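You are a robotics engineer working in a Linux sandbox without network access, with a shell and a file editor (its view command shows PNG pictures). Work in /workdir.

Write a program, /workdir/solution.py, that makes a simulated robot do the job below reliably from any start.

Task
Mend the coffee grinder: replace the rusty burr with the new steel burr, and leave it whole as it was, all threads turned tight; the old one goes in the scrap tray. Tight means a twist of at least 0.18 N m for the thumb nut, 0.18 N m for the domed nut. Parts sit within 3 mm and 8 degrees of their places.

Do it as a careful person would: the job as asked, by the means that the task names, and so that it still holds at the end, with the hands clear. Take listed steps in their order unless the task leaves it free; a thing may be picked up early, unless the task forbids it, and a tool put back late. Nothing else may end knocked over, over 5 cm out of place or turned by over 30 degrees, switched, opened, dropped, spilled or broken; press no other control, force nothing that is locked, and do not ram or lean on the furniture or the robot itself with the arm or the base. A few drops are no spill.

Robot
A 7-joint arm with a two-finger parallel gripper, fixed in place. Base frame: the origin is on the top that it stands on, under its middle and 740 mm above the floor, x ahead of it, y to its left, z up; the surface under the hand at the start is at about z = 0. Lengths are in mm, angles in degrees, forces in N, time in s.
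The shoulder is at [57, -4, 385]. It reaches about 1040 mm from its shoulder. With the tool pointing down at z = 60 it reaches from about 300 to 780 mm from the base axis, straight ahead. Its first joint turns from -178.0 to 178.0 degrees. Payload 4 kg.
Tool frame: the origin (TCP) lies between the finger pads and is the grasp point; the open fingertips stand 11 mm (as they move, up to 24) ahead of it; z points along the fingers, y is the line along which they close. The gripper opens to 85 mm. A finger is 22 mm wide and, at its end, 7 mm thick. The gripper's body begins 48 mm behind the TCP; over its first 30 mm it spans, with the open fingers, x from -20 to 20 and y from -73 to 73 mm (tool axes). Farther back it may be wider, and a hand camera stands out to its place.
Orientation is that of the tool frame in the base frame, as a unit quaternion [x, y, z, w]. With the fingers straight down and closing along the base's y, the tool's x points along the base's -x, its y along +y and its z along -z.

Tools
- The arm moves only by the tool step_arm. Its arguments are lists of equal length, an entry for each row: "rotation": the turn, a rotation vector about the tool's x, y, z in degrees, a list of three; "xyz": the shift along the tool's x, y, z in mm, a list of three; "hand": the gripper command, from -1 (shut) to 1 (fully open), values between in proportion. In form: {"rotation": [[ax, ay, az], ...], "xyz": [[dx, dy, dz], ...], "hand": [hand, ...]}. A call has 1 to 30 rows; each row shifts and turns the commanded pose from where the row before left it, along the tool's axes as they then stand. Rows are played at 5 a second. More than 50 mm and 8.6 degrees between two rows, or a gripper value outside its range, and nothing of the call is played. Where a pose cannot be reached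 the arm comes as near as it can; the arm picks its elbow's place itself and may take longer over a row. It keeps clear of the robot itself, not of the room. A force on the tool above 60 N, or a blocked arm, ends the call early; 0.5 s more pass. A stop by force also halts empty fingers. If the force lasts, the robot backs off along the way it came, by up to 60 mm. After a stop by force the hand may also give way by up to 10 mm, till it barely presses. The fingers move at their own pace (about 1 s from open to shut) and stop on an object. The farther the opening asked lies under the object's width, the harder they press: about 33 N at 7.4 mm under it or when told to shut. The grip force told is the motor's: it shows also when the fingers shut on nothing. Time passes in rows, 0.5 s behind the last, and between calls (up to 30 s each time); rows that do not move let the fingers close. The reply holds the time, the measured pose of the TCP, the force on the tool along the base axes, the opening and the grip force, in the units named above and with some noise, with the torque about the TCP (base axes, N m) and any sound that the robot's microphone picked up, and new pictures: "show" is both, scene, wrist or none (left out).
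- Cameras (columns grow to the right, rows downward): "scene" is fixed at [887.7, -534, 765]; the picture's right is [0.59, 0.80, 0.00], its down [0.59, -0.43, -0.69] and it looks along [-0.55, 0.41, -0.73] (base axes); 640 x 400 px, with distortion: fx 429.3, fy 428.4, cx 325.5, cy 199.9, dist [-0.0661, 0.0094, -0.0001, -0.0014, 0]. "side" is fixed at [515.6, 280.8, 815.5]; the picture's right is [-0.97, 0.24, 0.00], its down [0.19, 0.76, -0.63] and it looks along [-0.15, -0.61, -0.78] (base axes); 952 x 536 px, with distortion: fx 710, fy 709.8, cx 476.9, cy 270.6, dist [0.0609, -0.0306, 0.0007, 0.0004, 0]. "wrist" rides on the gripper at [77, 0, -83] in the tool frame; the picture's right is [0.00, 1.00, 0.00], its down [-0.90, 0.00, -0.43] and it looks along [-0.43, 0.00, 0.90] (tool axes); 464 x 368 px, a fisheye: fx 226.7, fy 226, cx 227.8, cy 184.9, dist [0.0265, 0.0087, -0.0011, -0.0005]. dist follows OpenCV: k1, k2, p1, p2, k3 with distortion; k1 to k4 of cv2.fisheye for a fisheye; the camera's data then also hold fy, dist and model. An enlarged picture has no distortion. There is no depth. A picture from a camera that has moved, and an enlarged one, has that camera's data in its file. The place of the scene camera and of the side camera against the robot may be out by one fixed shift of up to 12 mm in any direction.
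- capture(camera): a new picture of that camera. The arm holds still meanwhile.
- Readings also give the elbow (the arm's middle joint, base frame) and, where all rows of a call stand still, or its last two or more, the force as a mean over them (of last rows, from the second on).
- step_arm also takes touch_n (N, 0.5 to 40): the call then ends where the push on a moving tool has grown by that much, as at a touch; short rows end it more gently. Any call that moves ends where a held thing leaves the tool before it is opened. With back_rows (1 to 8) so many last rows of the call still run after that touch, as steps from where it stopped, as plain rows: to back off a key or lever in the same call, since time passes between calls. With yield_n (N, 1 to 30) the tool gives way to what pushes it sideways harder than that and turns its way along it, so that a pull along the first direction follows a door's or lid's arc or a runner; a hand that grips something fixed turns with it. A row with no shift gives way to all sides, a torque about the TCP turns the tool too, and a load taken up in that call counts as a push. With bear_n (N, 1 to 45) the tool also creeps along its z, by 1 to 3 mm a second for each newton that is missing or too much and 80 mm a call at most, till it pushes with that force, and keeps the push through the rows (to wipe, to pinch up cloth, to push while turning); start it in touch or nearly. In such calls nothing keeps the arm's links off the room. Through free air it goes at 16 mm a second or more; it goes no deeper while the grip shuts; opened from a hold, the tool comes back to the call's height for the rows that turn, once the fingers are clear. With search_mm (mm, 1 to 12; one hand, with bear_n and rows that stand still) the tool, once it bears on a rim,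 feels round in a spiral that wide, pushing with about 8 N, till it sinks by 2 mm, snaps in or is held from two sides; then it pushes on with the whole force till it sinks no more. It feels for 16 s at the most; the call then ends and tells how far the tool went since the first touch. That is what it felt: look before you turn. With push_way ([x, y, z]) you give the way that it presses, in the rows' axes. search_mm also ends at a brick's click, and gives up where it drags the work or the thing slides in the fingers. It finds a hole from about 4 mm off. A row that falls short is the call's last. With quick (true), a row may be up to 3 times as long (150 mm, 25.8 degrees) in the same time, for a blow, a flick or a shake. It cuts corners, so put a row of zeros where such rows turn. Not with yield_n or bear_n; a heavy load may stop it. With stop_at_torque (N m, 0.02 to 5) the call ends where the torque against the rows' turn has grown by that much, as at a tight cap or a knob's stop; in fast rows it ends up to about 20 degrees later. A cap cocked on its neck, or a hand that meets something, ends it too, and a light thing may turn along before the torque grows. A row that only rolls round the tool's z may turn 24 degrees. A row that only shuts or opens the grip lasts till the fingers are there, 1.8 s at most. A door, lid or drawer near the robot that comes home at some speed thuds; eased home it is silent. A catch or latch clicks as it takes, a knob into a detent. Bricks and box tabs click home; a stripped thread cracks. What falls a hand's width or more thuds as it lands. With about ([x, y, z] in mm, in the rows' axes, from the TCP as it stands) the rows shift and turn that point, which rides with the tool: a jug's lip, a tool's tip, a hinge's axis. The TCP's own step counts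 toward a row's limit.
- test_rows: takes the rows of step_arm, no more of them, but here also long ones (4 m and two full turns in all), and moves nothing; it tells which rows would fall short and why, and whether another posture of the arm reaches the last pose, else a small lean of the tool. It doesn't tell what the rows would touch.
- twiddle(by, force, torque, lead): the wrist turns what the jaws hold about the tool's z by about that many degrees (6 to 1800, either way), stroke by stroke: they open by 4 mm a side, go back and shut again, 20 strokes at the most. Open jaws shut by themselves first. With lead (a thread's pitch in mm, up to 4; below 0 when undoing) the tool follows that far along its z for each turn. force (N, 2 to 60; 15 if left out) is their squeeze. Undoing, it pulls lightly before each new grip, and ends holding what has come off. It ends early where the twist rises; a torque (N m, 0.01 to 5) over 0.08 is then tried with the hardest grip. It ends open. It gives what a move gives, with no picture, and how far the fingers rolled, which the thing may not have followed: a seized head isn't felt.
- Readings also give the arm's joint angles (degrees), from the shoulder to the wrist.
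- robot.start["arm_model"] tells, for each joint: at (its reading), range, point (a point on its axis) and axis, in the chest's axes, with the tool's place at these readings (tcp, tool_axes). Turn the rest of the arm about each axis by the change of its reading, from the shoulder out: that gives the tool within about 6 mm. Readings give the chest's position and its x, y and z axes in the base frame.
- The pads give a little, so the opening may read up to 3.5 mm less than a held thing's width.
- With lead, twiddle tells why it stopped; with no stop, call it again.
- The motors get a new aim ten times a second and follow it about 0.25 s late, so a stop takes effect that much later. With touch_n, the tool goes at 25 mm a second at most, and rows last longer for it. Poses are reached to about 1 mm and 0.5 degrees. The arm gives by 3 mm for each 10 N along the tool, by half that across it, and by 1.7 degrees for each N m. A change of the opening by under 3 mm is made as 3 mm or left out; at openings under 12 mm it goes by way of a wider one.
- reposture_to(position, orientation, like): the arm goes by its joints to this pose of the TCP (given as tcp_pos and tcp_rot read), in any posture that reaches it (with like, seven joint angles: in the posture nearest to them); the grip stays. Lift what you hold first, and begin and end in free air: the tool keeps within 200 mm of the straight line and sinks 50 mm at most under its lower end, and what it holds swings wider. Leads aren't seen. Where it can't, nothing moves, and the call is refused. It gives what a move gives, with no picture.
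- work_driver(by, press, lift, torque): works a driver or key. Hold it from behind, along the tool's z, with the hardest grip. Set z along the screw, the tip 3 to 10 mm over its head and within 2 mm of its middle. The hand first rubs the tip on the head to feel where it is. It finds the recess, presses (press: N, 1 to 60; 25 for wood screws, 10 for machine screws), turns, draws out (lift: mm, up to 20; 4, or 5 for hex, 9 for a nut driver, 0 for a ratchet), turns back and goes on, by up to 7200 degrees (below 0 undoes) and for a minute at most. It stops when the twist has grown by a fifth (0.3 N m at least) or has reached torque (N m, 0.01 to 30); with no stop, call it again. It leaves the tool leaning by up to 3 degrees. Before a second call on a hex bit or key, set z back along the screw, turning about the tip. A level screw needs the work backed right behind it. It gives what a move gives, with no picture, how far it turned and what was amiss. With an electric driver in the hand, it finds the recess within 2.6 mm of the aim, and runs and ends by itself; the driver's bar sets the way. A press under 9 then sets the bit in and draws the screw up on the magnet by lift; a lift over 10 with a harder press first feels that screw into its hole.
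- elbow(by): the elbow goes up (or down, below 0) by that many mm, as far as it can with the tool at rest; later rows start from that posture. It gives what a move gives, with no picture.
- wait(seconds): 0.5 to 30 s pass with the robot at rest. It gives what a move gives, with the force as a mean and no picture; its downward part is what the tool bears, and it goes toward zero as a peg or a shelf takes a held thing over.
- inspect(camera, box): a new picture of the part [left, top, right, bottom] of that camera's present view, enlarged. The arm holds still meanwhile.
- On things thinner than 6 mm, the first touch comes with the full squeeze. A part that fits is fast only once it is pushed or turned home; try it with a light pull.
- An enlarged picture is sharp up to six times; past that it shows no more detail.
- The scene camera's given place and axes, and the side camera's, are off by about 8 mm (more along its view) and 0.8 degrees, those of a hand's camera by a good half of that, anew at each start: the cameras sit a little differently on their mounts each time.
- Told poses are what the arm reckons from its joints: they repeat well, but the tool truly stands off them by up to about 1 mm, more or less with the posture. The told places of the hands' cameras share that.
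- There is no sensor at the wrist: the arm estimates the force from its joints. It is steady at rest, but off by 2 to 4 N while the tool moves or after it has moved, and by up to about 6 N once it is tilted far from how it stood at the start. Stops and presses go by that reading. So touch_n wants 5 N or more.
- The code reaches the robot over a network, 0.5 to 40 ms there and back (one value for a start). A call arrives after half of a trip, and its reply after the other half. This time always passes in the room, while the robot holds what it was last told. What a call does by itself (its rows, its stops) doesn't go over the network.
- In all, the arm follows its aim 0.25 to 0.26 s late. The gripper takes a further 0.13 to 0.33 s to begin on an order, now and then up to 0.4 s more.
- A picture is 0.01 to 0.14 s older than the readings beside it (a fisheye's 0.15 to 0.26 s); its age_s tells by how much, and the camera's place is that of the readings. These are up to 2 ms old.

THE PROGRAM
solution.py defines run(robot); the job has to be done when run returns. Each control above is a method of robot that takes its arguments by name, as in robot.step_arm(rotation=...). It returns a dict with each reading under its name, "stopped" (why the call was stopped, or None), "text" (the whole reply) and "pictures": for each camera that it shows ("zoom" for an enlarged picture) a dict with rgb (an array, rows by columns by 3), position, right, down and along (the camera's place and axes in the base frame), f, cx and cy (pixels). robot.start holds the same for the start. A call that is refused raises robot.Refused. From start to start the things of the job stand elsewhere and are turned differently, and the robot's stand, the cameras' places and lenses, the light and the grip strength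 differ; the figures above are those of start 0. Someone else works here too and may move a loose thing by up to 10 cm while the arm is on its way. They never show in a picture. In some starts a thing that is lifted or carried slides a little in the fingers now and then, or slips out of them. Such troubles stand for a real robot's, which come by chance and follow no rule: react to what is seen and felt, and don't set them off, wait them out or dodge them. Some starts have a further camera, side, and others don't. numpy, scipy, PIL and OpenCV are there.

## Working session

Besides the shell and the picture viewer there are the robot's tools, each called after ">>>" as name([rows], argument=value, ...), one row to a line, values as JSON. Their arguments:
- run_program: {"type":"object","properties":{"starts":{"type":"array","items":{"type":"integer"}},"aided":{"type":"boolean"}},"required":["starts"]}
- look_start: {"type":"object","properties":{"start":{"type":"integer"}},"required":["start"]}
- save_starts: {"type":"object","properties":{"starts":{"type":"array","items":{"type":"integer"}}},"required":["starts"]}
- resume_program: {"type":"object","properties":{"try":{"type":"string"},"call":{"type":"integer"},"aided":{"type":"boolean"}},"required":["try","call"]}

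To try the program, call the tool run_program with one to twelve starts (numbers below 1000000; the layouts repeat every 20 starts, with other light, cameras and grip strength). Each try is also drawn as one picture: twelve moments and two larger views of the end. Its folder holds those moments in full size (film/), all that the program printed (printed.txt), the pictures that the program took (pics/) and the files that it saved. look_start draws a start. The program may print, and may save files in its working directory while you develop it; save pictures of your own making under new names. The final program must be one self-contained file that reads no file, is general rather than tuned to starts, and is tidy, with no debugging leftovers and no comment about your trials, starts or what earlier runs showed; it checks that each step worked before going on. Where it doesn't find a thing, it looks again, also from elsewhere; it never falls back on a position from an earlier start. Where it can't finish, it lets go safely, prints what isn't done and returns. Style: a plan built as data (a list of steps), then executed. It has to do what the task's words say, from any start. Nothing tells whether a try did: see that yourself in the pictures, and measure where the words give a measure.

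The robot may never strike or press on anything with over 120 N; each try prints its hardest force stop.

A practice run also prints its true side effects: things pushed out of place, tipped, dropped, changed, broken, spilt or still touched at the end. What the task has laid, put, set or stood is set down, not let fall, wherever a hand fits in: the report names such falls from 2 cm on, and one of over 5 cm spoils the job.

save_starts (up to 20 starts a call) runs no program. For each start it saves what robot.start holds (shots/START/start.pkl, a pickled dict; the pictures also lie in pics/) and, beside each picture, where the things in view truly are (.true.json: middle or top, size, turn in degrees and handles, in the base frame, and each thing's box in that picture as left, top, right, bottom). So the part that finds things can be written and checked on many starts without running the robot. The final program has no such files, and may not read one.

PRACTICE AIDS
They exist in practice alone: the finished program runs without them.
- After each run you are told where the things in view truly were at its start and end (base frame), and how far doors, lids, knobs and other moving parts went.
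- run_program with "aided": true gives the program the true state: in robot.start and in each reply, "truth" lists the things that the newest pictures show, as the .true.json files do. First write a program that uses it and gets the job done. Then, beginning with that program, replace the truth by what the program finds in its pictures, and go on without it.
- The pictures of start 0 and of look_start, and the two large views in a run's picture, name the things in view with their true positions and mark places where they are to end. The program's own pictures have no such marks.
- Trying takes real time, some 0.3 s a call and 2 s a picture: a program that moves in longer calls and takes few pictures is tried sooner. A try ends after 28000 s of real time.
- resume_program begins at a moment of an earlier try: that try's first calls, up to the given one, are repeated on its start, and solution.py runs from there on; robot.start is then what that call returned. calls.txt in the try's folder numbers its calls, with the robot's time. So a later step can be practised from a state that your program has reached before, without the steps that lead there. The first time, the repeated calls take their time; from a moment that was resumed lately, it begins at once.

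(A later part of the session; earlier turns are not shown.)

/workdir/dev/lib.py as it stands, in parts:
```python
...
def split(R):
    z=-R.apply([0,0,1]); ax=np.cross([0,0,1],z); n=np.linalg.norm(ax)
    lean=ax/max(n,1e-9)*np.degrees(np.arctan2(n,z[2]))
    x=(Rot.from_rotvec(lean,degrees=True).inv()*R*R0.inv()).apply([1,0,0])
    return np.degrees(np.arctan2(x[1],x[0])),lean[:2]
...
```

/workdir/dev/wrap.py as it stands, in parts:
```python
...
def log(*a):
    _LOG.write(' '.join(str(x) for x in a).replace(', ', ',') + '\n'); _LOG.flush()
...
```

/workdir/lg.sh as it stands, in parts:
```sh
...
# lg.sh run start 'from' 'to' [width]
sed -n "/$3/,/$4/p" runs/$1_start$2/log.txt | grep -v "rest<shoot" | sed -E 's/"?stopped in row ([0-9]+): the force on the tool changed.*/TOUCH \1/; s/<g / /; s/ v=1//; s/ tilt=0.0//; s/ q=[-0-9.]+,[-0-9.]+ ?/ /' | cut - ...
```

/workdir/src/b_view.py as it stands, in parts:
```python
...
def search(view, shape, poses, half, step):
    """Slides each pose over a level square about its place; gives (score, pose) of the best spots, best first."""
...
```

>>> run_program(starts=[20,21,22,23,24,25,26,27,28,29,30,31])

```text
start 20: the program ran to its end; ended at 1539 s after 1284 calls; force stops 0; side effects: none; picture: runs/016_start20/film.png
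truly, at the start (base frame, mm): new steel burr middle [359.0, -217.0, 30.0], turned 147.0 degrees; bridge bar middle [480.0, -195.0, 119.0], turned 0.0 degrees; grinder crank middle [480.0, -232.0, 150.0], turned 0.0 degrees; thumb nut middle [418.0, -195.0, 132.0], turned 0.0 degrees; thumb nut middle [542.0, -195.0, 132.0], turned 0.0 degrees; domed nut middle [480.0, -195.0, 160.0], turned 0.0 degrees; rusty burr middle [480.0, -195.0, 90.0], turned 0.0 degrees; mend scrap top [652.0, -175.0, 13.0], turned -4.0 degrees
truly, at the end (base frame, mm): new steel burr middle [482.0, -196.0, 90.0], turned -61.0 degrees; bridge bar middle [482.0, -196.0, 119.0], turned -1.0 degrees; grinder crank middle [482.0, -232.0, 150.0], turned -1.0 degrees; thumb nut middle [420.0, -196.0, 132.0], turned -21.0 degrees; thumb nut middle [544.0, -197.0, 132.0], turned -3.0 degrees; domed nut middle [482.0, -196.0, 160.0], turned -12.0 degrees; rusty burr middle [651.0, -176.0, 34.0], turned 7.0 degrees; mend scrap top [654.0, -176.0, 13.0], turned -4.0 degrees; blue coffee grinder middle [482.0, -196.0, 85.0], turned -1.0 degrees; grey project board middle [482.0, -216.0, 5.0], turned 0.0 degrees; scrap tray middle [654.0, -176.0, 21.0], turned -4.0 degrees
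Trouble: the new burr did not sit right.
The grinder is mended.
[1284, 286] 1538.8

start 21: the program ran to its end; ended at 910 s after 632 calls; force stops 0; side effects: none; picture: runs/016_start21/film.png
truly, at the start (base frame, mm): new steel burr middle [741.0, -225.0, 30.0], turned 171.0 degrees; bridge bar middle [682.0, -53.0, 119.0], turned 135.0 degrees; grinder crank middle [708.0, -27.0, 150.0], turned 135.0 degrees; thumb nut middle [726.0, -97.0, 132.0], turned 135.0 degrees; thumb nut middle [639.0, -9.0, 132.0], turned 135.0 degrees; domed nut middle [682.0, -53.0, 160.0], turned 135.0 degrees; rusty burr middle [682.0, -53.0, 90.0], turned 135.0 degrees; mend scrap top [547.0, 54.0, 13.0], turned 131.0 degrees; yellow t-shirt middle [306.0, 208.0, 22.0], its own corners (two of the hem, then the upper outer ends) [[325.0, 259.0, 3.0], [308.0, 200.0, 2.0], [239.0, 228.0, 1.0], [419.0, 157.0, 1.0]], the middle of its top edge [299.0, 150.0, 2.0], 22% lying open; scrap tray middle [547.0, 54.0, 21.0], turned 131.0 degrees
truly, at the end (base frame, mm): new steel burr middle [741.0, -225.0, 30.0], turned 171.0 degrees; bridge bar middle [682.0, -54.0, 119.0], turned 135.0 degrees; grinder crank middle [542.0, -74.0, 26.0], turned 45.0 degrees; thumb nut middle [663.0, -193.0, 17.0], turned 20.0 degrees; thumb nut middle [753.0, 38.0, 17.0], turned -171.0 degrees; domed nut middle [612.0, -144.0, 19.0], turned 12.0 degrees; rusty burr middle [682.0, -53.0, 90.0], turned 135.0 degrees; mend scrap top [547.0, 54.0, 13.0], turned 131.0 degrees; blue coffee grinder middle [682.0, -53.0, 85.0], turned 135.0 degrees; grey project board middle [697.0, -39.0, 5.0], turned 135.0 degrees; scrap tray middle [547.0, 54.0, 21.0], turned 131.0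 degrees
Trouble: the bridge slipped out of the fingers.
Trouble: the bridge is nowhere to be seen.
Trouble: the bridge is nowhere to be seen.
Trouble: the bridge is nowhere to be seen.
Trouble: the bridge is nowhere to be seen.
Trouble: the bridge is nowhere to be seen.
Not done: take off bridge; scrap rusty burr; put on new burr; put on bridge; put on first thumb nut; put on second thumb nut; put on crank; put on domed nut; check work; hands clear.
[632, 369] 910.2

start 22: the program ran to its end; ended at 1520 s after 1187 calls; force stops 0; side effects: none; picture: runs/016_start22/film.png
truly, at the start (base frame, mm): new steel burr middle [506.0, -93.0, 30.0], turned 79.0 degrees; bridge bar middle [654.0, 25.0, 119.0], turned 45.0 degrees; grinder crank middle [680.0, -1.0, 150.0], turned 45.0 degrees; thumb nut middle [610.0, -19.0, 132.0], turned 45.0 degrees; thumb nut middle [698.0, 69.0, 132.0], turned 45.0 degrees; domed nut middle [654.0, 25.0, 160.0], turned 45.0 degrees; rusty burr middle [654.0, 25.0, 90.0], turned 45.0 degrees; mend scrap top [761.0, 161.0, 13.0], turned 41.0 degrees; blue coffee grinder middle [654.0, 25.0, 85.0], turned 45.0 degrees; scrap tray middle [761.0, 161.0, 21.0], turned 41.0 degrees; grey project board middle [668.0, 11.0, 5.0], turned 45.0 degrees
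truly, at the end (base frame, mm): new steel burr middle [657.0, 26.0, 90.0], turned 96.0 degrees; bridge bar middle [657.0, 25.0, 119.0], turned 45.0 degrees; grinder crank middle [681.0, 0.0, 150.0], turned 45.0 degrees; thumb nut middle [612.0, -18.0, 132.0], turned 35.0 degrees; thumb nut middle [700.0, 69.0, 132.0], turned 41.0 degrees; domed nut middle [656.0, 25.0, 160.0], turned 14.0 degrees; rusty burr middle [763.0, 157.0, 34.0], turned 64.0 degrees; mend scrap top [763.0, 161.0, 13.0], turned 41.0 degrees; blue coffee grinder middle [656.0, 25.0, 85.0], turned 45.0 degrees; grey project board middle [670.0, 11.0, 5.0], turned 45.0 degrees; scrap tray middle [763.0, 161.0, 21.0], turned 41.0 degrees
Trouble: the second thumb nut is not on its thread.
The grinder is mended.
[1187, 300] 1519.9

start 23: the program ran to its end; ended at 1480 s after 1233 calls; force stops 0; side effects: none; picture: runs/016_start23/film.png
truly, at the start (base frame, mm): new steel burr middle [479.0, 151.0, 30.0], turned 28.0 degrees; bridge bar middle [445.0, 380.0, 119.0], turned 90.0 degrees; grinder crank middle [482.0, 380.0, 150.0], turned 90.0 degrees; thumb nut middle [445.0, 318.0, 132.0], turned 90.0 degrees; thumb nut middle [445.0, 442.0, 132.0], turned 90.0 degrees; domed nut middle [445.0, 380.0, 160.0], turned 90.0 degrees; rusty burr middle [445.0, 380.0, 90.0], turned 90.0 degrees; mend scrap top [425.0, 552.0, 13.0], turned 86.0 degrees; blue coffee grinder middle [445.0, 380.0, 85.0], turned 90.0 degrees; grey project board middle [465.0, 380.0, 5.0], turned 90.0 degrees; scrap tray middle [425.0, 552.0, 21.0], turned 86.0 degrees
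truly, at the end (base frame, mm): new steel burr middle [445.0, 379.0, 90.0], turned 58.0 degrees; bridge bar middle [445.0, 380.0, 119.0], turned 90.0 degrees; grinder crank middle [481.0, 379.0, 150.0], turned 90.0 degrees; thumb nut middle [445.0, 317.0, 132.0], turned 92.0 degrees; thumb nut middle [445.0, 441.0, 132.0], turned 165.0 degrees; domed nut middle [445.0, 379.0, 160.0], turned 72.0 degrees; rusty burr middle [426.0, 548.0, 34.0], turned 111.0 degrees; mend scrap top [425.0, 552.0, 13.0], turned 86.0 degrees; blue coffee grinder middle [445.0, 379.0, 85.0], turned 90.0 degrees; grey project board middle [465.0, 380.0, 5.0], turned 90.0 degrees; scrap tray middle [425.0, 552.0, 21.0], turned 86.0 degrees
The grinder is mended.
[1233, 296] 1480.2

start 24: the program ran to its end; ended at 1539 s after 1225 calls; force stops 0; side effects: none; picture: runs/016_start24/film.png
truly, at the start (base frame, mm): new steel burr middle [538.0, -187.0, 30.0], turned -167.0 degrees; bridge bar middle [654.0, 25.0, 119.0], turned 45.0 degrees; grinder crank middle [680.0, -1.0, 150.0], turned 45.0 degrees; thumb nut middle [610.0, -19.0, 132.0], turned 45.0 degrees; thumb nut middle [698.0, 69.0, 132.0], turned 45.0 degrees; domed nut middle [654.0, 25.0, 160.0], turned 45.0 degrees; rusty burr middle [654.0, 25.0, 90.0], turned 45.0 degrees; mend scrap top [761.0, 161.0, 13.0], turned 41.0 degrees
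truly, at the end (base frame, mm): new steel burr middle [657.0, 26.0, 90.0], turned -148.0 degrees; bridge bar middle [659.0, 25.0, 119.0], turned 45.0 degrees; grinder crank middle [684.0, 0.0, 150.0], turned 45.0 degrees; thumb nut middle [614.0, -18.0, 133.0], turned -154.0 degrees; thumb nut middle [702.0, 69.0, 132.0], turned 29.0 degrees; domed nut middle [658.0, 26.0, 160.0], turned 156.0 degrees; rusty burr middle [750.0, 151.0, 34.0], turned 56.0 degrees; mend scrap top [764.0, 161.0, 13.0], turned 41.0 degrees; blue coffee grinder middle [658.0, 26.0, 85.0], turned 45.0 degrees; grey project board middle [671.0, 11.0, 5.0], turned 45.0 degrees; scrap tray middle [764.0, 161.0, 21.0], turned 41.0 degrees
Trouble: the rusty burr slipped out of the fingers.
The grinder is mended.
[1225, 297] 1538.6

start 25: the program ran to its end; ended at 1572 s after 1267 calls; force stops 0; side effects: none; picture: runs/016_start25/film.png
truly, at the start (base frame, mm): new steel burr middle [358.0, 326.0, 30.0], turned 90.0 degrees; bridge bar middle [445.0, 480.0, 119.0], turned 90.0 degrees; grinder crank middle [482.0, 480.0, 150.0], turned 90.0 degrees; thumb nut middle [445.0, 418.0, 132.0], turned 90.0 degrees; thumb nut middle [445.0, 542.0, 132.0], turned 90.0 degrees; domed nut middle [445.0, 480.0, 160.0], turned 90.0 degrees; rusty burr middle [445.0, 480.0, 90.0], turned 90.0 degrees; mend scrap top [425.0, 652.0, 13.0], turned 86.0 degrees
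truly, at the end (base frame, mm): new steel burr middle [452.0, 480.0, 90.0], turned 66.0 degrees; bridge bar middle [452.0, 480.0, 119.0], turned 91.0 degrees; grinder crank middle [487.0, 481.0, 150.0], turned 91.0 degrees; thumb nut middle [452.0, 418.0, 132.0], turned 137.0 degrees; thumb nut middle [449.0, 542.0, 132.0], turned 110.0 degrees; domed nut middle [451.0, 480.0, 160.0], turned 79.0 degrees; rusty burr middle [427.0, 650.0, 34.0], turned 108.0 degrees; mend scrap top [428.0, 653.0, 13.0], turned 86.0 degrees; blue coffee grinder middle [451.0, 480.0, 85.0], turned 91.0 degrees; grey project board middle [468.0, 481.0, 5.0], turned 90.0 degrees; scrap tray middle [428.0, 653.0, 21.0], turned 86.0 degrees
The grinder is mended.
[1267, 318] 1571.8

start 26: the program ran to its end; ended at 1556 s after 1298 calls; force stops 0; side effects: none; picture: runs/016_start26/film.png
truly, at the start (base frame, mm): new steel burr middle [403.0, -122.0, 30.0], turned 156.0 degrees; bridge bar middle [430.0, 5.0, 119.0], turned 0.0 degrees; grinder crank middle [430.0, -32.0, 150.0], turned 0.0 degrees; thumb nut middle [368.0, 5.0, 132.0], turned 0.0 degrees; thumb nut middle [492.0, 5.0, 132.0], turned 0.0 degrees; domed nut middle [430.0, 5.0, 160.0], turned 0.0 degrees; rusty burr middle [430.0, 5.0, 90.0], turned 0.0 degrees; mend scrap top [602.0, 25.0, 13.0], turned -4.0 degrees
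truly, at the end (base frame, mm): new steel burr middle [425.0, -1.0, 90.0], turned -131.0 degrees; bridge bar middle [426.0, 0.0, 119.0], turned 5.0 degrees; grinder crank middle [428.0, -36.0, 150.0], turned 5.0 degrees; thumb nut middle [363.0, -6.0, 132.0], turned -10.0 degrees; thumb nut middle [487.0, 5.0, 132.0], turned -19.0 degrees; domed nut middle [425.0, 0.0, 160.0], turned 8.0 degrees; rusty burr middle [601.0, 25.0, 34.0], turned -4.0 degrees; mend scrap top [602.0, 24.0, 13.0], turned -4.0 degrees; blue coffee grinder middle [425.0, 0.0, 85.0], turned 5.0 degrees; grey project board middle [430.0, -16.0, 5.0], turned 0.0 degrees; scrap tray middle [602.0, 24.0, 21.0], turned -4.0 degrees
Trouble: the first thumb nut slipped out of the fingers.
The grinder is mended.
[1298, 372] 1555.8

start 27: the program ran to its end; ended at 1509 s after 1227 calls; force stops 0; side effects: none; picture: runs/016_start27/film.png
truly, at the start (base frame, mm): new steel burr middle [564.0, -66.0, 30.0], turned 79.0 degrees; bridge bar middle [654.0, 25.0, 119.0], turned 45.0 degrees; grinder crank middle [680.0, -1.0, 150.0], turned 45.0 degrees; thumb nut middle [610.0, -19.0, 132.0], turned 45.0 degrees; thumb nut middle [698.0, 69.0, 132.0], turned 45.0 degrees; domed nut middle [654.0, 25.0, 160.0], turned 45.0 degrees; rusty burr middle [654.0, 25.0, 90.0], turned 45.0 degrees; mend scrap top [771.0, 126.0, 13.0], turned 43.0 degrees; blue coffee grinder middle [654.0, 25.0, 85.0], turned 45.0 degrees
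truly, at the end (base frame, mm): new steel burr middle [657.0, 25.0, 90.0], turned -141.0 degrees; bridge bar middle [658.0, 26.0, 119.0], turned 46.0 degrees; grinder crank middle [683.0, 0.0, 150.0], turned 46.0 degrees; thumb nut middle [614.0, -19.0, 132.0], turned 57.0 degrees; thumb nut middle [700.0, 70.0, 132.0], turned 25.0 degrees; domed nut middle [657.0, 25.0, 160.0], turned 48.0 degrees; rusty burr middle [766.0, 130.0, 34.0], turned 67.0 degrees; mend scrap top [773.0, 126.0, 13.0], turned 43.0 degrees; blue coffee grinder middle [657.0, 25.0, 85.0], turned 46.0 degrees; grey project board middle [670.0, 11.0, 5.0], turned 45.0 degrees; scrap tray middle [773.0, 126.0, 21.0], turned 43.0 degrees
Trouble: the new burr slipped out of the fingers.
The grinder is mended.
[1227, 288] 1509.3

start 28: the program ran to its end; ended at 1534 s after 1319 calls; force stops 0; side effects: none; picture: runs/016_start28/film.png
truly, at the start (base frame, mm): new steel burr middle [250.0, -259.0, 30.0], turned 56.0 degrees; bridge bar middle [480.0, -195.0, 119.0], turned 0.0 degrees; grinder crank middle [480.0, -232.0, 150.0], turned 0.0 degrees; thumb nut middle [418.0, -195.0, 132.0], turned 0.0 degrees; thumb nut middle [542.0, -195.0, 132.0], turned 0.0 degrees; domed nut middle [480.0, -195.0, 160.0], turned 0.0 degrees; rusty burr middle [480.0, -195.0, 90.0], turned 0.0 degrees; mend scrap top [652.0, -175.0, 13.0], turned -4.0 degrees; blue coffee grinder middle [480.0, -195.0, 85.0], turned 0.0 degrees; grey project board middle [480.0, -215.0, 5.0], turned 0.0 degrees; scrap tray middle [652.0, -175.0, 21.0], turned -4.0 degrees
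truly, at the end (base frame, mm): new steel burr middle [481.0, -193.0, 90.0], turned 78.0 degrees; bridge bar middle [482.0, -193.0, 119.0], turned 0.0 degrees; grinder crank middle [481.0, -229.0, 150.0], turned -1.0 degrees; thumb nut middle [420.0, -192.0, 132.0], turned -16.0 degrees; thumb nut middle [544.0, -193.0, 132.0], turned -15.0 degrees; domed nut middle [482.0, -193.0, 160.0], turned -15.0 degrees; rusty burr middle [653.0, -176.0, 34.0], turned 7.0 degrees; mend scrap top [654.0, -176.0, 13.0], turned -4.0 degrees; blue coffee grinder middle [482.0, -193.0, 85.0], turned -1.0 degrees; grey project board middle [482.0, -216.0, 5.0], turned 0.0 degrees; scrap tray middle [654.0, -176.0, 21.0], turned -4.0 degrees
Trouble: the first thumb nut slipped out of the fingers.
The grinder is mended.
[1319, 324] 1534.0

start 29: the program ran to its end; ended at 1234 s after 1017 calls; force stops 0; side effects: none; picture: runs/016_start29/film.png
truly, at the start (base frame, mm): new steel burr middle [587.0, -75.0, 30.0], turned -130.0 degrees; bridge bar middle [654.0, 25.0, 119.0], turned 45.0 degrees; grinder crank middle [680.0, -1.0, 150.0], turned 45.0 degrees; thumb nut middle [610.0, -19.0, 132.0], turned 45.0 degrees; thumb nut middle [698.0, 69.0, 132.0], turned 45.0 degrees; domed nut middle [654.0, 25.0, 160.0], turned 45.0 degrees; rusty burr middle [654.0, 25.0, 90.0], turned 45.0 degrees; mend scrap top [761.0, 161.0, 13.0], turned 41.0 degrees; blue coffee grinder middle [654.0, 25.0, 85.0], turned 45.0 degrees; grey project board middle [668.0, 11.0, 5.0], turned 45.0 degrees; scrap tray middle [761.0, 161.0, 21.0], turned 41.0 degrees
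truly, at the end (base frame, mm): new steel burr middle [656.0, 20.0, 90.0], turned -7.0 degrees; bridge bar middle [656.0, 20.0, 119.0], turned 46.0 degrees; grinder crank middle [655.0, -169.0, 26.0], turned 0.0 degrees; thumb nut middle [726.0, -73.0, 21.0], turned 76.0 degrees; thumb nut middle [699.0, 65.0, 132.0], turned 30.0 degrees; domed nut middle [746.0, -97.0, 19.0], turned -1.0 degrees; rusty burr middle [759.0, 156.0, 34.0], turned 64.0 degrees; mend scrap top [762.0, 160.0, 13.0], turned 41.0 degrees; blue coffee grinder middle [656.0, 20.0, 85.0], turned 46.0 degrees; grey project board middle [669.0, 10.0, 5.0], turned 45.0 degrees; scrap tray middle [762.0, 160.0, 21.0], turned 41.0 degrees
Trouble: the bridge slipped out of the fingers.
Trouble: the second thumb nut slipped out of the fingers.
Trouble: the second thumb nut slipped out of the fingers.
Trouble: the second thumb nut is nowhere to be seen.
Trouble: the second thumb nut is nowhere to be seen.
Trouble: the second thumb nut is nowhere to be seen.
Trouble: the second thumb nut is nowhere to be seen.
Not done: put on second thumb nut; put on crank; put on domed nut; check work; hands clear.
[1017, 1018] 1233.9

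start 30: the program ran to its end; ended at 1475 s after 1228 calls; force stops 0; side effects: none; picture: runs/016_start30/film.png
truly, at the start (base frame, mm): new steel burr middle [1.0, -268.0, 30.0], turned 34.0 degrees; bridge bar middle [202.0, -407.0, 119.0], turned -45.0 degrees; grinder crank middle [176.0, -432.0, 150.0], turned -45.0 degrees; thumb nut middle [158.0, -363.0, 132.0], turned -45.0 degrees; thumb nut middle [245.0, -450.0, 132.0], turned -45.0 degrees; domed nut middle [202.0, -407.0, 160.0], turned -45.0 degrees; rusty burr middle [202.0, -407.0, 90.0], turned -45.0 degrees; mend scrap top [328.0, -492.0, 13.0], turned 22.0 degrees; blue coffee grinder middle [202.0, -407.0, 85.0], turned -45.0 degrees; grey project board middle [187.0, -421.0, 5.0], turned -45.0 degrees; scrap tray middle [328.0, -492.0, 21.0], turned 22.0 degrees
truly, at the end (base frame, mm): new steel burr middle [202.0, -408.0, 90.0], turned 73.0 degrees; bridge bar middle [202.0, -408.0, 119.0], turned -45.0 degrees; grinder crank middle [176.0, -433.0, 150.0], turned -45.0 degrees; thumb nut middle [157.0, -363.0, 132.0], turned -44.0 degrees; thumb nut middle [245.0, -451.0, 132.0], turned -48.0 degrees; domed nut middle [201.0, -407.0, 160.0], turned -90.0 degrees; rusty burr middle [326.0, -493.0, 34.0], turned -27.0 degrees; mend scrap top [328.0, -493.0, 13.0], turned 22.0 degrees; blue coffee grinder middle [201.0, -407.0, 85.0], turned -45.0 degrees; scrap tray middle [328.0, -493.0, 21.0], turned 22.0 degrees; grey project board middle [188.0, -422.0, 5.0], turned -45.0 degrees
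The grinder is mended.
[1228, 348] 1475.2

start 31: the program ran to its end; ended at 1484 s after 1221 calls; force stops 0; side effects: none; picture: runs/016_start31/film.png
truly, at the start (base frame, mm): new steel burr middle [453.0, 230.0, 27.0], turned -103.0 degrees; bridge bar middle [445.0, 480.0, 119.0], turned 90.0 degrees; grinder crank middle [482.0, 480.0, 150.0], turned 90.0 degrees; thumb nut middle [445.0, 418.0, 132.0], turned 90.0 degrees; thumb nut middle [445.0, 542.0, 132.0], turned 90.0 degrees; domed nut middle [445.0, 480.0, 160.0], turned 90.0 degrees; rusty burr middle [445.0, 480.0, 90.0], turned 90.0 degrees; mend scrap top [425.0, 652.0, 13.0], turned 86.0 degrees; blue coffee grinder middle [445.0, 480.0, 85.0], turned 90.0 degrees; grey project board middle [465.0, 480.0, 5.0], turned 90.0 degrees; scrap tray middle [425.0, 652.0, 21.0], turned 86.0 degrees
truly, at the end (base frame, mm): new steel burr middle [448.0, 482.0, 90.0], turned -85.0 degrees; bridge bar middle [448.0, 481.0, 119.0], turned 90.0 degrees; grinder crank middle [484.0, 481.0, 150.0], turned 90.0 degrees; thumb nut middle [448.0, 419.0, 132.0], turned 75.0 degrees; thumb nut middle [448.0, 543.0, 132.0], turned 83.0 degrees; domed nut middle [448.0, 481.0, 160.0], turned 71.0 degrees; rusty burr middle [427.0, 634.0, 34.0], turned 103.0 degrees; mend scrap top [427.0, 653.0, 13.0], turned 86.0 degrees; blue coffee grinder middle [448.0, 481.0, 85.0], turned 90.0 degrees; grey project board middle [467.0, 481.0, 5.0], turned 90.0 degrees; scrap tray middle [427.0, 653.0, 21.0], turned 86.0 degrees
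The grinder is mended.
[1221, 336] 1484.0
```

```bash
cd /workdir && cat > tq.py <<'EOF'
import sys,re
run=sys.argv[1]
for s in sys.argv[2:]:
    L=open(f'runs/{run}_start{s}/log.txt').read().split('\n')
    out='';prev=None;hist=[]
    for i,l in enumerate(L):
        if l.startswith('== put_on') and 'nut' in l: out+=f'\n{s} {l[10:22]}:'
        if 'see_mounted<round_nut<screw_tight' in l:
            z=float(re.search(r'at=\[[^,]*,[^,]*,([^\]]*)',l)[1]); out+=f' |{z%25:.1f}'
        if 'roll<screw_tight' in l: dyn=re.search(r' T=(\S+)',l)[1]; n=re.search(r'n=(\d+)',l)[1]
        if 'rest<release_press<screw' in l:
            T=float(re.search(r' T=(\S+)',l)[1]); h=float(re.search(r' h=(\S+)',l)[1]); F=re.search(r'F=(\S+)',l)[1]
            if prev is None: prev=T
            else:
                if prev-T>0.1 or float(dyn)>0.2: out+=f' (h{h:.0f} d{dyn} {prev:.2f}-{T:.2f}={prev-T:.2f})'
                prev=None
    print(out)
EOF
python3 tq.py 016 20 22 23 24 25 26 27 28 29 30 31 | sed -E 's/( \|[0-9.]+){4}//'
```

```text
20 first thumb : |3.7 |2.5 |1.6 (h-92 d0.23 0.22-0.20=0.02) (h-172 d0.11 0.11--0.04=0.15) |1.2 (h38 d0.32 0.21--0.01=0.22) (h29 d0.57 0.41-0.01=0.40)
20 second thumb: |3.3 |2.3 |1.5 (h101 d0.25 0.25-0.20=0.05) |0.7 (h42 d0.4 0.38-0.16=0.22) (h12 d0.43 0.28-0.04=0.24)
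20 domed nut ca: |3.2 |2.3 |1.5 |0.6 (h35 d0.43 0.28-0.17=0.11) (h26 d0.37 0.09-0.04=0.05) (h15 d0.36 0.26-0.17=0.09) (h5 d0.44 0.45-0.12=0.33)

22 first thumb : |3.3 |2.7 |1.8 |0.6 (h76 d0.4 0.22--0.11=0.33)
22 second thumb: |3.2 |2.1 (h-42 d0.24 0.21-0.15=0.06) (h-82 d0.29 0.24-0.30=-0.06) |1.5 |0.7 (h88 d0.35 0.32-0.23=0.09) (h68 d0.65 0.56-0.25=0.31)
22 domed nut ca: |2.8 |2.3 |1.1 (h-148 d0.16 0.20-0.08=0.12) |0.7 (h52 d0.58 0.30-0.11=0.19) (h43 d0.33 0.17--0.04=0.21) (h12 d0.52 0.30-0.25=0.05) (h-27 d0.32 0.19--0.11=0.30)

23 first thumb : |6.3 (h-102 d0.27 0.30-0.27=0.03) |5.3 (h-101 d0.27 0.27-0.28=-0.01) |1.1 (h9 d0.39 0.37-0.20=0.17) |0.3 (h129 d0.43 0.36-0.09=0.27) (h99 d0.48 0.36-0.18=0.18) (h88 d0.67 0.64-0.10=0.54)
23 second thumb: |3.1 |2.1 (h-101 d0.46 0.47-0.44=0.03) |1.4 |0.5 (h100 d0.59 0.45-0.34=0.11) (h89 d0.43 0.18-0.34=-0.16) (h79 d0.58 0.58-0.16=0.42)
23 domed nut ca: |6.2 |5.1 (h-106 d0.23 0.19-0.21=-0.02) (h-105 d0.31 0.32-0.13=0.19) |1.1 (h-36 d0.39 0.38-0.24=0.14) |0.3 (h135 d0.37 0.32-0.18=0.14) (h115 d0.46 0.45-0.20=0.25) (h105 d0.56 0.55-0.19=0.36)

24 first thumb : |3.8 |2.8 |2.0 |1.4 (h76 d0.18 0.12--0.07=0.19) (h67 d0.42 0.17--0.04=0.21) (h56 d0.35 0.22--0.03=0.25)
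24 second thumb: |3.9 |2.8 |2.4 (h78 d0.06 0.06--0.10=0.16) (h-62 d0.14 0.16--0.18=0.34)
24 domed nut ca: |2.8 |3.1 |1.9 (h-98 d0.13 0.12--0.21=0.33)

25 first thumb : |2.0 |0.9 |0.2 (h4 d0.23 0.23-0.17=0.06) |24.3 (h125 d0.31 0.28-0.17=0.11) (h115 d0.42 0.45-0.15=0.30) (h105 d0.53 0.38-0.10=0.28)
25 second thumb: |2.0 |1.4 (h7 d0.28 0.27-0.27=0.00) |0.3 (h-103 d0.17 0.15-0.03=0.12) |24.5 (h97 d0.34 0.32--0.12=0.44)
25 domed nut ca: |1.5 |0.8 |24.8 |24.0 (h121 d0.53 0.50-0.22=0.28) (h111 d0.43 0.30-0.06=0.24)

26 first thumb : (h-149 d0.25 0.23-0.23=0.00) |3.3 |2.4 |1.3 |0.6 (h51 d0.43 0.42-0.03=0.39)
26 second thumb: |2.7 |1.9 |1.0 |0.2 (h69 d0.25 0.14--0.01=0.15) (h59 d0.33 0.31--0.02=0.33)
26 domed nut ca: |3.1 |2.1 |1.4 |0.4 (h50 d0.24 0.13--0.06=0.19) (h40 d0.42 0.17--0.04=0.21) (h30 d0.25 0.20--0.04=0.24)

27 first thumb : |3.3 |2.4 |1.8 |0.8 (h66 d0.31 0.08--0.13=0.21) (h56 d0.58 0.26--0.08=0.34)
27 second thumb: |3.5 |2.7 |1.8 (h118 d0.22 0.22-0.19=0.03) (h-152 d0.09 0.09--0.03=0.12) |0.9 (h78 d0.21 0.21--0.10=0.31)
27 domed nut ca: |3.0 |2.5 |1.5 |0.7 (h73 d0.31 0.30--0.02=0.32)

28 first thumb :
28 first thumb : |3.5 |2.7 |2.0 |1.2 (h49 d0.29 0.16--0.04=0.20) (h38 d0.25 0.19-0.10=0.09) (h19 d0.44 0.28--0.04=0.32)
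28 second thumb: |3.3 |2.4 |1.7 |0.8 (h42 d0.26 0.29-0.09=0.20) (h32 d0.31 0.20-0.00=0.20) (h22 d0.37 0.03--0.12=0.15) (h12 d0.49 0.26-0.07=0.19) (h2 d0.23 0.09--0.04=0.13) (h-18 d0.42 0.09--0.01=0.10) (h-28 d0.41 0.20-0.03=0.17) (h-38 d0.31 0.29-0.09=0.20) (h-58 d0.54 0.45-0.01=0.44)
28 domed nut ca: |3.4 |2.5 |1.7 |1.0 (h36 d0.32 0.17-0.11=0.06) (h26 d0.39 0.26--0.02=0.28) (h16 d0.46 0.18--0.05=0.23)

29 first thumb : |2.7 |1.8 |1.1 |24.8 (h106 d0.22 0.20-0.17=0.03) (h76 d0.27 0.16-0.02=0.14) (h66 d0.41 0.26-0.03=0.23) (h56 d0.41 0.36-0.04=0.32)
29 second thumb:
29 second thumb:
29 second thumb:
29 second thumb:
29 second thumb:
29 second thumb:

30 first thumb : |3.0 |2.0 (h-75 d0.27 0.26-0.24=0.02) |1.2 (h135 d0.06 0.09--0.02=0.11) |0.5 (h-5 d0.28 0.28-0.03=0.25) (h-14 d0.35 0.20--0.06=0.26)
30 second thumb: |6.9 (h142 d0.06 0.07--0.04=0.11) |2.4 (h142 d0.26 0.26-0.24=0.02) |1.7 (h-108 d0.23 0.22-0.19=0.03) |0.9 (h-8 d0.36 0.21-0.12=0.09) (h-17 d0.61 0.53-0.18=0.35)
30 domed nut ca: |3.3 |2.3 |1.6 (h59 d0.23 0.22-0.21=0.01) |0.8 (h-20 d0.55 0.49-0.18=0.31)

31 first thumb : |3.1 |2.3 |1.7 |0.8 (h124 d0.32 0.22--0.03=0.25) (h115 d0.44 0.28--0.08=0.36)
31 second thumb: |2.9 |2.2 |1.2 |0.5 (h118 d0.26 0.09--0.03=0.12) (h108 d0.28 0.22--0.09=0.31)
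31 domed nut ca: |2.8 |2.2 |1.1 |0.2 (h111 d0.31 0.31-0.02=0.29) (h101 d0.22 0.06--0.04=0.10) (h61 d0.5 0.40-0.11=0.29)
```

```bash
cd /workdir && cat > tq2.py <<'EOF'
import sys,re
run=sys.argv[1]; last=int(sys.argv[2])
for a in sys.argv[3:]:
    s,*ws=a.split(':')
    L=open(f'runs/{run}_start{s}/log.txt').read()
    for sec in L.split('== ')[1:]:
        if not (sec.startswith('put_on') and 'nut' in sec[:30]) or (ws and sec[7] not in ws[0]): continue
        out=[]
        for l in sec.split('\n'):
            if 'see_mounted<round_nut<screw_tight' in l: out.append('|')
            elif 'screw_tight' in l and ' T=' in l and 'round_nut' not in l:
                T=float(re.search(r' T=(\S+)',l)[1]); o=float(re.search(r' o=(\S+)',l)[1])
                if 'roll<screw' in l: out.append(f'{T*100:.0f}'+{24.8:'',24.7:'',24.9:''}.get(o,f'/{(o-24.8)*10:.0f}'))
                elif 'grip<grip_and' in l: out.append(f'G{T*100:.0f}/{(o-24.8)*10:.0f}')
                elif 'rest<release' in l and o>30: out.append(f'R{T*100:.0f}')
        print(s,sec[7:13],' '.join(out[-last:]))
EOF
python3 tq2.py 016 42 24 23 25 20 30
```

```text
24 first  | G-11/2 -18/2 -4/2 -22/2 -8/2 -20/2 -18/2 -7/2 -5/2 -23/2 -1/2 -1/2 -14/2 -11/2 -2/2 0/2 5/2 3/2 -8/2 -16/2 -7/2 R-4 | G-18/9 -25/9 -9/9 -17/9 -13/9 -18/9 -3/6 13/2 R0 G9/2 18/2 R-7 G-12/2 42/6 R-4 G-7/6 35/9 R-3
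24 second 4/9 -8/9 -19/9 -11/9 -2/9 -7/9 3/9 -1/9 -14/9 -11/9 -16/9 -17/9 -12/9 R-1 | G1/13 2/13 -7/13 -24/13 -22/13 -22/13 6/13 R2 G2/13 6/13 R-10 G-21/13 -13/13 -3/13 -18/13 -7/13 -12/13 0/13 -4/13 -4/13 -7/13 3/13 -28/13 -3/13 -12/13 14/13 R-18
24 domed  3/13 -12/13 -7/13 -13/13 -11/13 -22/13 -4/13 -13/13 -8/13 -11/13 -11/13 -11/13 -20/13 R0 | G-4/6 -7/6 -18/6 -4/6 1/6 -18/6 -11/6 3/2 -21/2 -3/2 -20/2 -9/2 -12/2 -7/2 -20/2 3/2 1/2 -8/2 -24/2 7/2 -14/2 -5/2 -5/2 -21/2 -5/2 13/2 R-21
23 first  23/7 23/7 7/7 13/7 27/7 26/7 19/7 8/7 23/7 39/7 R20 G6/7 0/7 31/7 13/7 20/7 12/7 8/7 22/7 -9/7 4/7 6/7 18/7 R18 | G20/12 16/12 17/12 14/12 21/12 20/12 34/12 43/12 R9 G-11/12 27/12 15/7 48 R18 G13/0 67/4 R10
23 second 24 7 8 17 26 5 21 20 17 25 28 23 17 30 14 4 10 27 36 3 25 9 13 R22 | G-7/7 16/7 20/7 5/7 6/7 23/7 10/7 23/7 31 59 R34 G14/0 43/4 R34 G14/4 58/7 R16
23 domed  13/4 18/4 20/4 18/4 12/4 17/4 24 10 9 35 33 21 37 9 10 39 R24 G14/0 6 15 17 8 31 26 16 R17 | G3/7 4/7 15/7 1/7 13/7 18/7 37/7 R18 G8/7 23 46 R20 G-10/0 56/4 R19
25 first  -1/4 1/4 3/4 -4 -4 -1 12 10 3 7 12 23 R17 G16/0 4 0 7 11 13 7 7 6 17 4 R0 | G7/8 8/8 2/8 9/8 17/8 7/8 10/8 0/4 31 R17 G11/0 42 R15 G9/0 53/4 R10
25 second 1 4 2 -1 2 10 11 13 13 12 3 -9 -7 9 15 8 8 -1 8 9 6 15 24 11 -1 13 15 17 R3 | G-3/8 10/8 6/8 11/8 10/8 -2/8 6/8 13/8 15 30 34/4 R-12
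25 domed  2/4 -2/4 17/4 5/4 3/4 4/4 -8/4 -10/4 9 11 13 12 21 23 21 20 15 7 3 8 12 9 6 9 7 18 6 R-1 | G-1/8 15/8 18/8 5/8 -5/8 6/8 22/8 21 53 R22 G6/0 43/4 R6
20 first  10 9 11 3 8 14 -7 2 -12 8 -11 9 -4 -2 12 23 R20 G19/1 9 3 12 7 11 8 2 11 R-4 | G5/7 3/7 8/7 5/7 4/7 14/7 11/7 11/4 8 32 R-1 G8/1 57/4 R1
20 second 2/7 6/7 2/7 -1/7 -12/7 18/7 15/7 1/7 2/7 -6/7 8/7 -6/7 -4/7 6/7 7/7 3/7 8/7 3/7 5/7 8/7 4/7 -4/7 3/7 3/7 0/7 R-9 | G12/13 4/13 15/7 14/7 10/7 0/7 2/7 16/7 40/13 R16 G4/13 13/7 20 43 R4
20 domed  12 17 20 6 4 10 -4 7 9 18 10 16 8 19 5 8 27 9 15 14 R24 | G3/7 11/7 22/7 5/7 -6/7 13/7 6/7 -8/7 18 43 R17 G17/1 37 R4 G4/4 36/7 R17 G14/7 44/13 R12
30 first  11/3 12/3 1/3 0/3 3/3 3/3 -2/3 7/3 -12/3 -6/3 0/3 -12/3 -3/3 5/3 -7/3 2/3 8/3 7/3 22/3 3/3 7/3 17/3 10/3 20/3 6/3 R-2 | G6/9 -3/9 -13/9 18/9 R16 G15/9 11/9 19/9 -17/3 18 28 R3 G18/0 35/3 R-6
30 second G24/12 26/12 R24 | G-3/0 13 -11 11 2 9 23 R19 G19/0 5 4 10 3 17 22 -6 5 13 3 1 R-2 | G-12/9 16/9 R14 G11/9 9/9 2/9 8/9 10/9 24/9 3/9 17 36 R12 G-1/0 61/3 R18
30 domed  4 -4 5 10 16 1 3 5 7 -4 4 -15 11 18 9 20 20 16 0 15 12 -5 6 11 7 16 0 8 R1 | G2/9 6/9 13/9 10/9 9/9 24/9 -2/9 12/9 15 29 55 R18
```

```bash
cd /workdir && for s in 21 24 26 27 28 29; do echo "--- $s"; grep -B3 "slipped out" runs/016_start$s/log.txt | grep -v "rest<shoot" | sed -E 's/ l=\[[^]]*\]//; s/ F=.* o=/ o=/; s/ q=[-0-9.]+,[-0-9.]+//; s/the commanded pose is now the measured one//; s/check_hold.*//' | cut -c1-170; done; for s in 20 21 22 23 24 25 26 27 28 29 30 31; do echo -n "$s: "; grep -E "hold=" runs/016_start$s/log.txt | sed -E 's/.*see_held<([a-z_]+)<[a-z_]+ ([a-z_]+) .*hold=\[(.*),(.*),(.*)\]/\2 \5/' | awk '{b=($1~/burr/)?50:26.3; if ($2-b>2 && $1!=p) printf "%s %.1f  ",$1,$2-b; p=$1}'; echo; done
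```

```text
--- 21
   fit#141 see_grinder<lift_off<take_off grinder v=1 q=1.00 x=[0.08,0.05,0.13,-0.03] at=[682.09,-53.04,0.23] yaw=135.0 tilt=0.0 
420 t=641.2 grip<close_on<lift_off n=2  p=[682.2,-53.3,139.2] h=-44.9 o=22.1 
421 t=643.8 lift_off<take_off<g n=15 {'touch_n': 12} p=[682.5,-53.5,177.6] h=-44.9 o=5.8 ['stopped in row 12: the held thing left the tool; ']
!! Trouble('the bridge slipped out of the fingers') 
--- 24
465 t=689.4 go<settle<lift_off n=1  p=[655.4,22.7,119.0] h=0.2 o=37.4 
466 t=691.1 grip<close_on<lift_off n=2  p=[655.4,22.7,119.0] h=0.2 o=21.4 
467 t=696.8 lift_off<scrap<g n=26 {'touch_n': 12} p=[655.0,23.1,219.0] h=0.2 o=0.0 ['heard: thud','stopped in row 26: the held thing left the tool; ']
!! Trouble('the rusty burr slipped out of the fingers') 
--- 26
322 t=438.5 grip<close_on<lift_off n=2  p=[490.8,2.8,157.5] h=-149.6 o=25.5 
323 t=440.3 lift_off<take_off<g n=6 {'touch_n': 12} p=[490.5,2.5,177.8] h=-149.6 o=25.5 
324 t=441.4 go<rise<park n=2  p=[491.2,2.2,208.3] h=-149.6 o=0.0 ['stopped in row 2: the held thing left the tool; ']
!! Trouble('the first thumb nut slipped out of the fingers') 
--- 27
   fit#126 see<pick<put_on burr v=3 q=0.89 x=[0.03,0.02,-0.02] at=[564.95,-64.39,9.4] yaw=-0.0 tilt=0.0 
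482 t=692.9 grip<close_on<pick n=2  p=[565.0,-64.2,59.2] h=-135.0 o=21.1 
483 t=694.1 go<pick<put_on n=3  p=[565.1,-64.3,80.0] h=-135.0 o=0.0 ['stopped in row 3: the held thing left the tool; ']
!! Trouble('the new burr slipped out of the fingers') 
--- 28
592 t=765.5 go<settle<pick n=1  p=[481.6,-313.3,36.0] h=-88.3 o=37.6 
593 t=767.0 grip<close_on<pick n=2  p=[481.5,-313.3,36.0] h=-88.9 o=24.8 
594 t=768.4 go<pick<put_on n=3  p=[481.2,-313.4,55.9] h=-88.9 o=0.0 ['stopped in row 3: the held thing left the tool; ']
!! Trouble('the first thumb nut slipped out of the fingers') 
--- 29
540 t=771.1 grip<close_on<pick n=2  p=[485.2,18.7,34.7] h=46.2 o=22.1 
541 t=772.2 go<pick<put_on n=3  p=[484.7,18.8,54.4] h=46.2 o=22.1 
542 t=773.5 go<rise<travel n=7  p=[484.8,19.5,134.5] h=46.1 o=0.0 ['stopped in row 4: the held thing left the tool; ']
!! Trouble('the bridge slipped out of the fingers') 
--
   fit#194 see<pick<put_on thumb_nut v=3 q=0.87 x=[1.17,-0.01,1.16] at=[507.77,-92.78,8.72] yaw=-13.6 tilt=0.0 
810 t=1070.1 grip<close_on<pick n=2  p=[507.9,-92.7,34.6] h=-13.7 o=26.0 
811 t=1071.4 go<pick<put_on n=3  p=[507.8,-92.8,54.8] h=-13.7 o=0.0 ['stopped in row 3: the held thing left the tool; ']
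!! Trouble('the second thumb nut slipped out of the fingers') 
--
834 t=1094.5 go<pick<put_on n=3  p=[507.1,-93.7,55.3] h=-15.2 o=25.5 
835 t=1096.4 go<rise<travel n=7  p=[506.7,-93.8,208.8] h=-15.2 o=25.5 
836 t=1097.7 go<travel<slide_on n=3  p=[612.2,-25.1,208.3] h=-2.6 o=0.0 ['stopped in row 3: the held thing left the tool; ']
!! Trouble('the second thumb nut slipped out of the fingers') 
20: 
21: 
22: 
23: 
24: 
25: 
26: rusty_burr 6.7  
27: 
28: thumb_nut 4.3  
29: 
30: 
31: 
```

```bash
cd /workdir && grep -A12 -m1 "slipped out" runs/016_start21/log.txt | grep fit | cut -c1-200; grep -B6 "not on its thread" runs/016_start22/log.txt | cut -c1-200; grep -B22 "did not sit right" runs/016_start20/log.txt | grep see_mounted | cut -c1-200; echo; for s in 20 21 22 23 24 25 26 27 28 29 30 31; do echo -n "$s: "; grep -E "see_mounted<(sits|recover)" runs/016_start$s/log.txt | sed -E 's/.*see_mounted<([a-z])[a-z_]+<[a-z_]+ ([a-z_]+) v=1 q=([0-9.]+) x=\[[^,]*,[^,]*,([^],]*).*/\1:\2 \3 \4/' | awk '{printf "%s %s %.1f, ",substr($1,1,5),$2,$3}'; echo; done
```

```text
   fit#142 see_grinder<locate_grinder<recover_fallen grinder v=1 q=0.83 x=[-0.53,0.07,0.14,0.01] at=[682.41,-53.46,0.37] yaw=135.0 tilt=0.0 
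   fit#143 see_mounted<recover_fallen<take_off bridge v=1 q=0.47 x=[-0.19,0.76,0.15,-0.14] at=[682.01,-54.13,113.52] yaw=134.9 tilt=0.0 
   fit#144 examine<scan<find bridge v=1 q=0.00 x=[0.0,0.0,0.0,0.0] at=[418.21,-105.17,9.37] yaw=174.0 tilt=0.0 
   fit#145 examine<scan<find bridge v=1 q=0.00 x=[0.0,0.0,0.0,0.0,0.0,0.0] at=[418.21,-105.17,9.37] yaw=174.0 tilt=0.0 
   fit#146 examine<scan<find bridge v=1 q=0.37 x=[0.15,0.44,0.76,-1.06] at=[498.03,79.26,10.14] yaw=40.9 tilt=0.0 
291 t=452.8 rest<shoot<see_grinder wait {'seconds': 0.5} p=[609.9,-18.7,182.8] h=-151.9 l=[-0.1,-0.0] F=[0.0,0.7,-1.4] T=-0.05 o=38.4 q=54.2,-116.3 
   fit#113 see_grinder<reach_mounted<unscrew grinder v=1 q=0.98 x=[0.21,0.02,-0.17,-0.01] at=[654.03,25.37,-0.36] yaw=45.1 tilt=0.0 
293 t=454.9 reach_down<reach_mounted<unscrew n=7 {'touch_n': 9} p=[609.9,-18.5,149.9] h=-151.9 l=[-0.0,0.1] F=[-1.3,-0.3,0.9] T=-0.06 o=38.4 q=52.2,-114.9 
294 t=455.9 rest<shoot<see_grinder wait {'seconds': 0.5} p=[610.1,-17.7,150.7] h=-152.3 l=[0.3,0.1] F=[-1.4,0.6,0.5] T=-0.02 o=38.4 q=52.2,-115.2 
   fit#114 see_grinder<round_nut<unscrew grinder v=1 q=0.98 x=[0.43,-0.07,0.59,-0.6] at=[654.38,25.62,0.23] yaw=44.5 tilt=0.0 
   fit#115 see_mounted<round_nut<unscrew thumb_nut v=1 q=0.22 x=[0.0,0.0,-0.04] at=[610.13,-17.8,125.19] yaw=44.5 tilt=0.0 
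!! Trouble('the second thumb nut is not on its thread') round_nut < unscrew < lift_off < take_off < g
   fit#144 see_mounted<sits_right<put_on burr v=1 q=0.35 x=[-0.17,0.14,2.34] at=[480.75,-194.74,72.1] yaw=-0.4 tilt=0.0 
   fit#146 see_mounted<sits_right<put_on burr v=1 q=0.23 x=[-0.03,0.01,-2.53] at=[480.87,-194.44,67.06] yaw=-0.3 tilt=0.0 

20: s:bur 0.55 2.6, s:bur 0.35 2.3, s:bur 0.23 -2.5, s:bur 0.74 1.4, s:bri 0.51 0.2, s:thu 0.78 -0.0, s:thu 0.79 0.3, s:cra 0.88 0.0, s:dom 0.48 -0.3, s:dom 0.46 -0.2, s:cra 0.99 -0.5, s:thu 0.75 0.2, s:thu 0.75 0.7, 
21: r:bri 0.47 0.1, r:bri 0.48 0.2, r:bri 0.50 0.1, r:bri 0.49 0.1, r:bri 0.51 0.2, 
22: s:bur 0.93 -0.7, s:bri 0.63 0.1, s:thu 0.71 0.5, s:thu 0.71 0.3, s:cra 0.85 0.5, s:dom 0.58 -0.1, s:dom 0.65 0.1, s:cra 0.67 -0.0, s:thu 0.71 0.5, s:thu 0.69 0.7, 
23: s:bur 0.91 -0.5, s:bri 0.70 -0.2, s:thu 0.77 0.1, s:thu 0.70 -0.1, s:cra 0.87 0.2, s:dom 0.65 -0.2, s:dom 0.63 -0.2, s:cra 0.99 -0.1, s:thu 0.75 -0.0, s:thu 0.71 0.2, 
24: r:rus 0.98 -0.2, s:bur 0.72 1.7, s:bri 0.59 0.1, s:thu 0.71 0.3, s:thu 0.74 0.7, s:cra 0.86 0.2, s:dom 0.58 0.3, s:dom 0.57 0.2, s:cra 0.99 -0.6, s:thu 0.71 0.4, s:thu 0.70 0.8, 
25: s:bur 0.79 -1.1, s:bri 0.56 -0.0, s:thu 0.81 0.4, s:thu 0.74 0.5, s:cra 0.84 0.3, s:dom 0.55 0.1, s:dom 0.54 -0.0, s:cra 0.99 -0.1, s:thu 0.77 0.4, s:thu 0.76 0.9, 
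26: r:thu 0.71 -0.9, s:bur 0.82 0.1, s:bri 0.65 0.0, s:thu 0.81 0.3, s:thu 0.81 0.4, s:cra 0.89 -0.2, s:dom 0.47 1.0, s:dom 0.48 1.0, s:cra 0.86 -0.3, s:thu 0.77 0.3, s:thu 0.77 0.5, 
27: r:bur 0.07 -1.8, s:bur 0.95 -0.4, s:bri 0.63 -0.2, s:thu 0.74 -0.1, s:thu 0.72 0.0, s:cra 0.87 0.1, s:dom 0.65 -0.3, s:dom 0.63 -0.4, s:cra 0.99 -0.0, s:thu 0.70 -0.2, s:thu 0.73 0.5, 
28: s:bur 0.78 0.9, s:bri 0.56 0.3, r:thu 0.13 -0.5, s:thu 0.71 0.3, s:thu 0.80 0.2, s:cra 0.84 -0.0, s:dom 0.51 0.1, s:dom 0.57 0.2, s:cra 0.91 -0.3, s:thu 0.68 0.3, s:thu 0.78 0.4, 
29: s:bur 0.83 -0.9, r:bri 0.20 -0.1, s:bri 0.59 -2.0, s:thu 0.76 0.1, r:thu 0.04 -0.6, r:thu 0.06 -0.3, r:thu 0.05 -0.5, r:thu 0.05 -0.3, r:thu 0.06 -0.5, 
30: s:bur 0.92 -0.6, s:bri 0.49 0.4, s:thu 0.74 0.4, s:thu 0.75 0.2, s:cra 0.88 0.0, s:dom 0.46 -0.1, s:dom 0.48 -0.1, s:cra 1.00 -0.5, s:thu 0.79 0.6, s:thu 0.74 0.2, 
31: s:bur 0.87 -1.6, s:bri 0.60 -0.2, s:thu 0.80 0.0, s:thu 0.74 0.2, s:cra 0.88 -0.4, s:dom 0.54 -0.5, s:dom 0.59 -0.3, s:cra 0.69 -0.2, s:thu 0.78 0.0, s:thu 0.72 0.5, 
```

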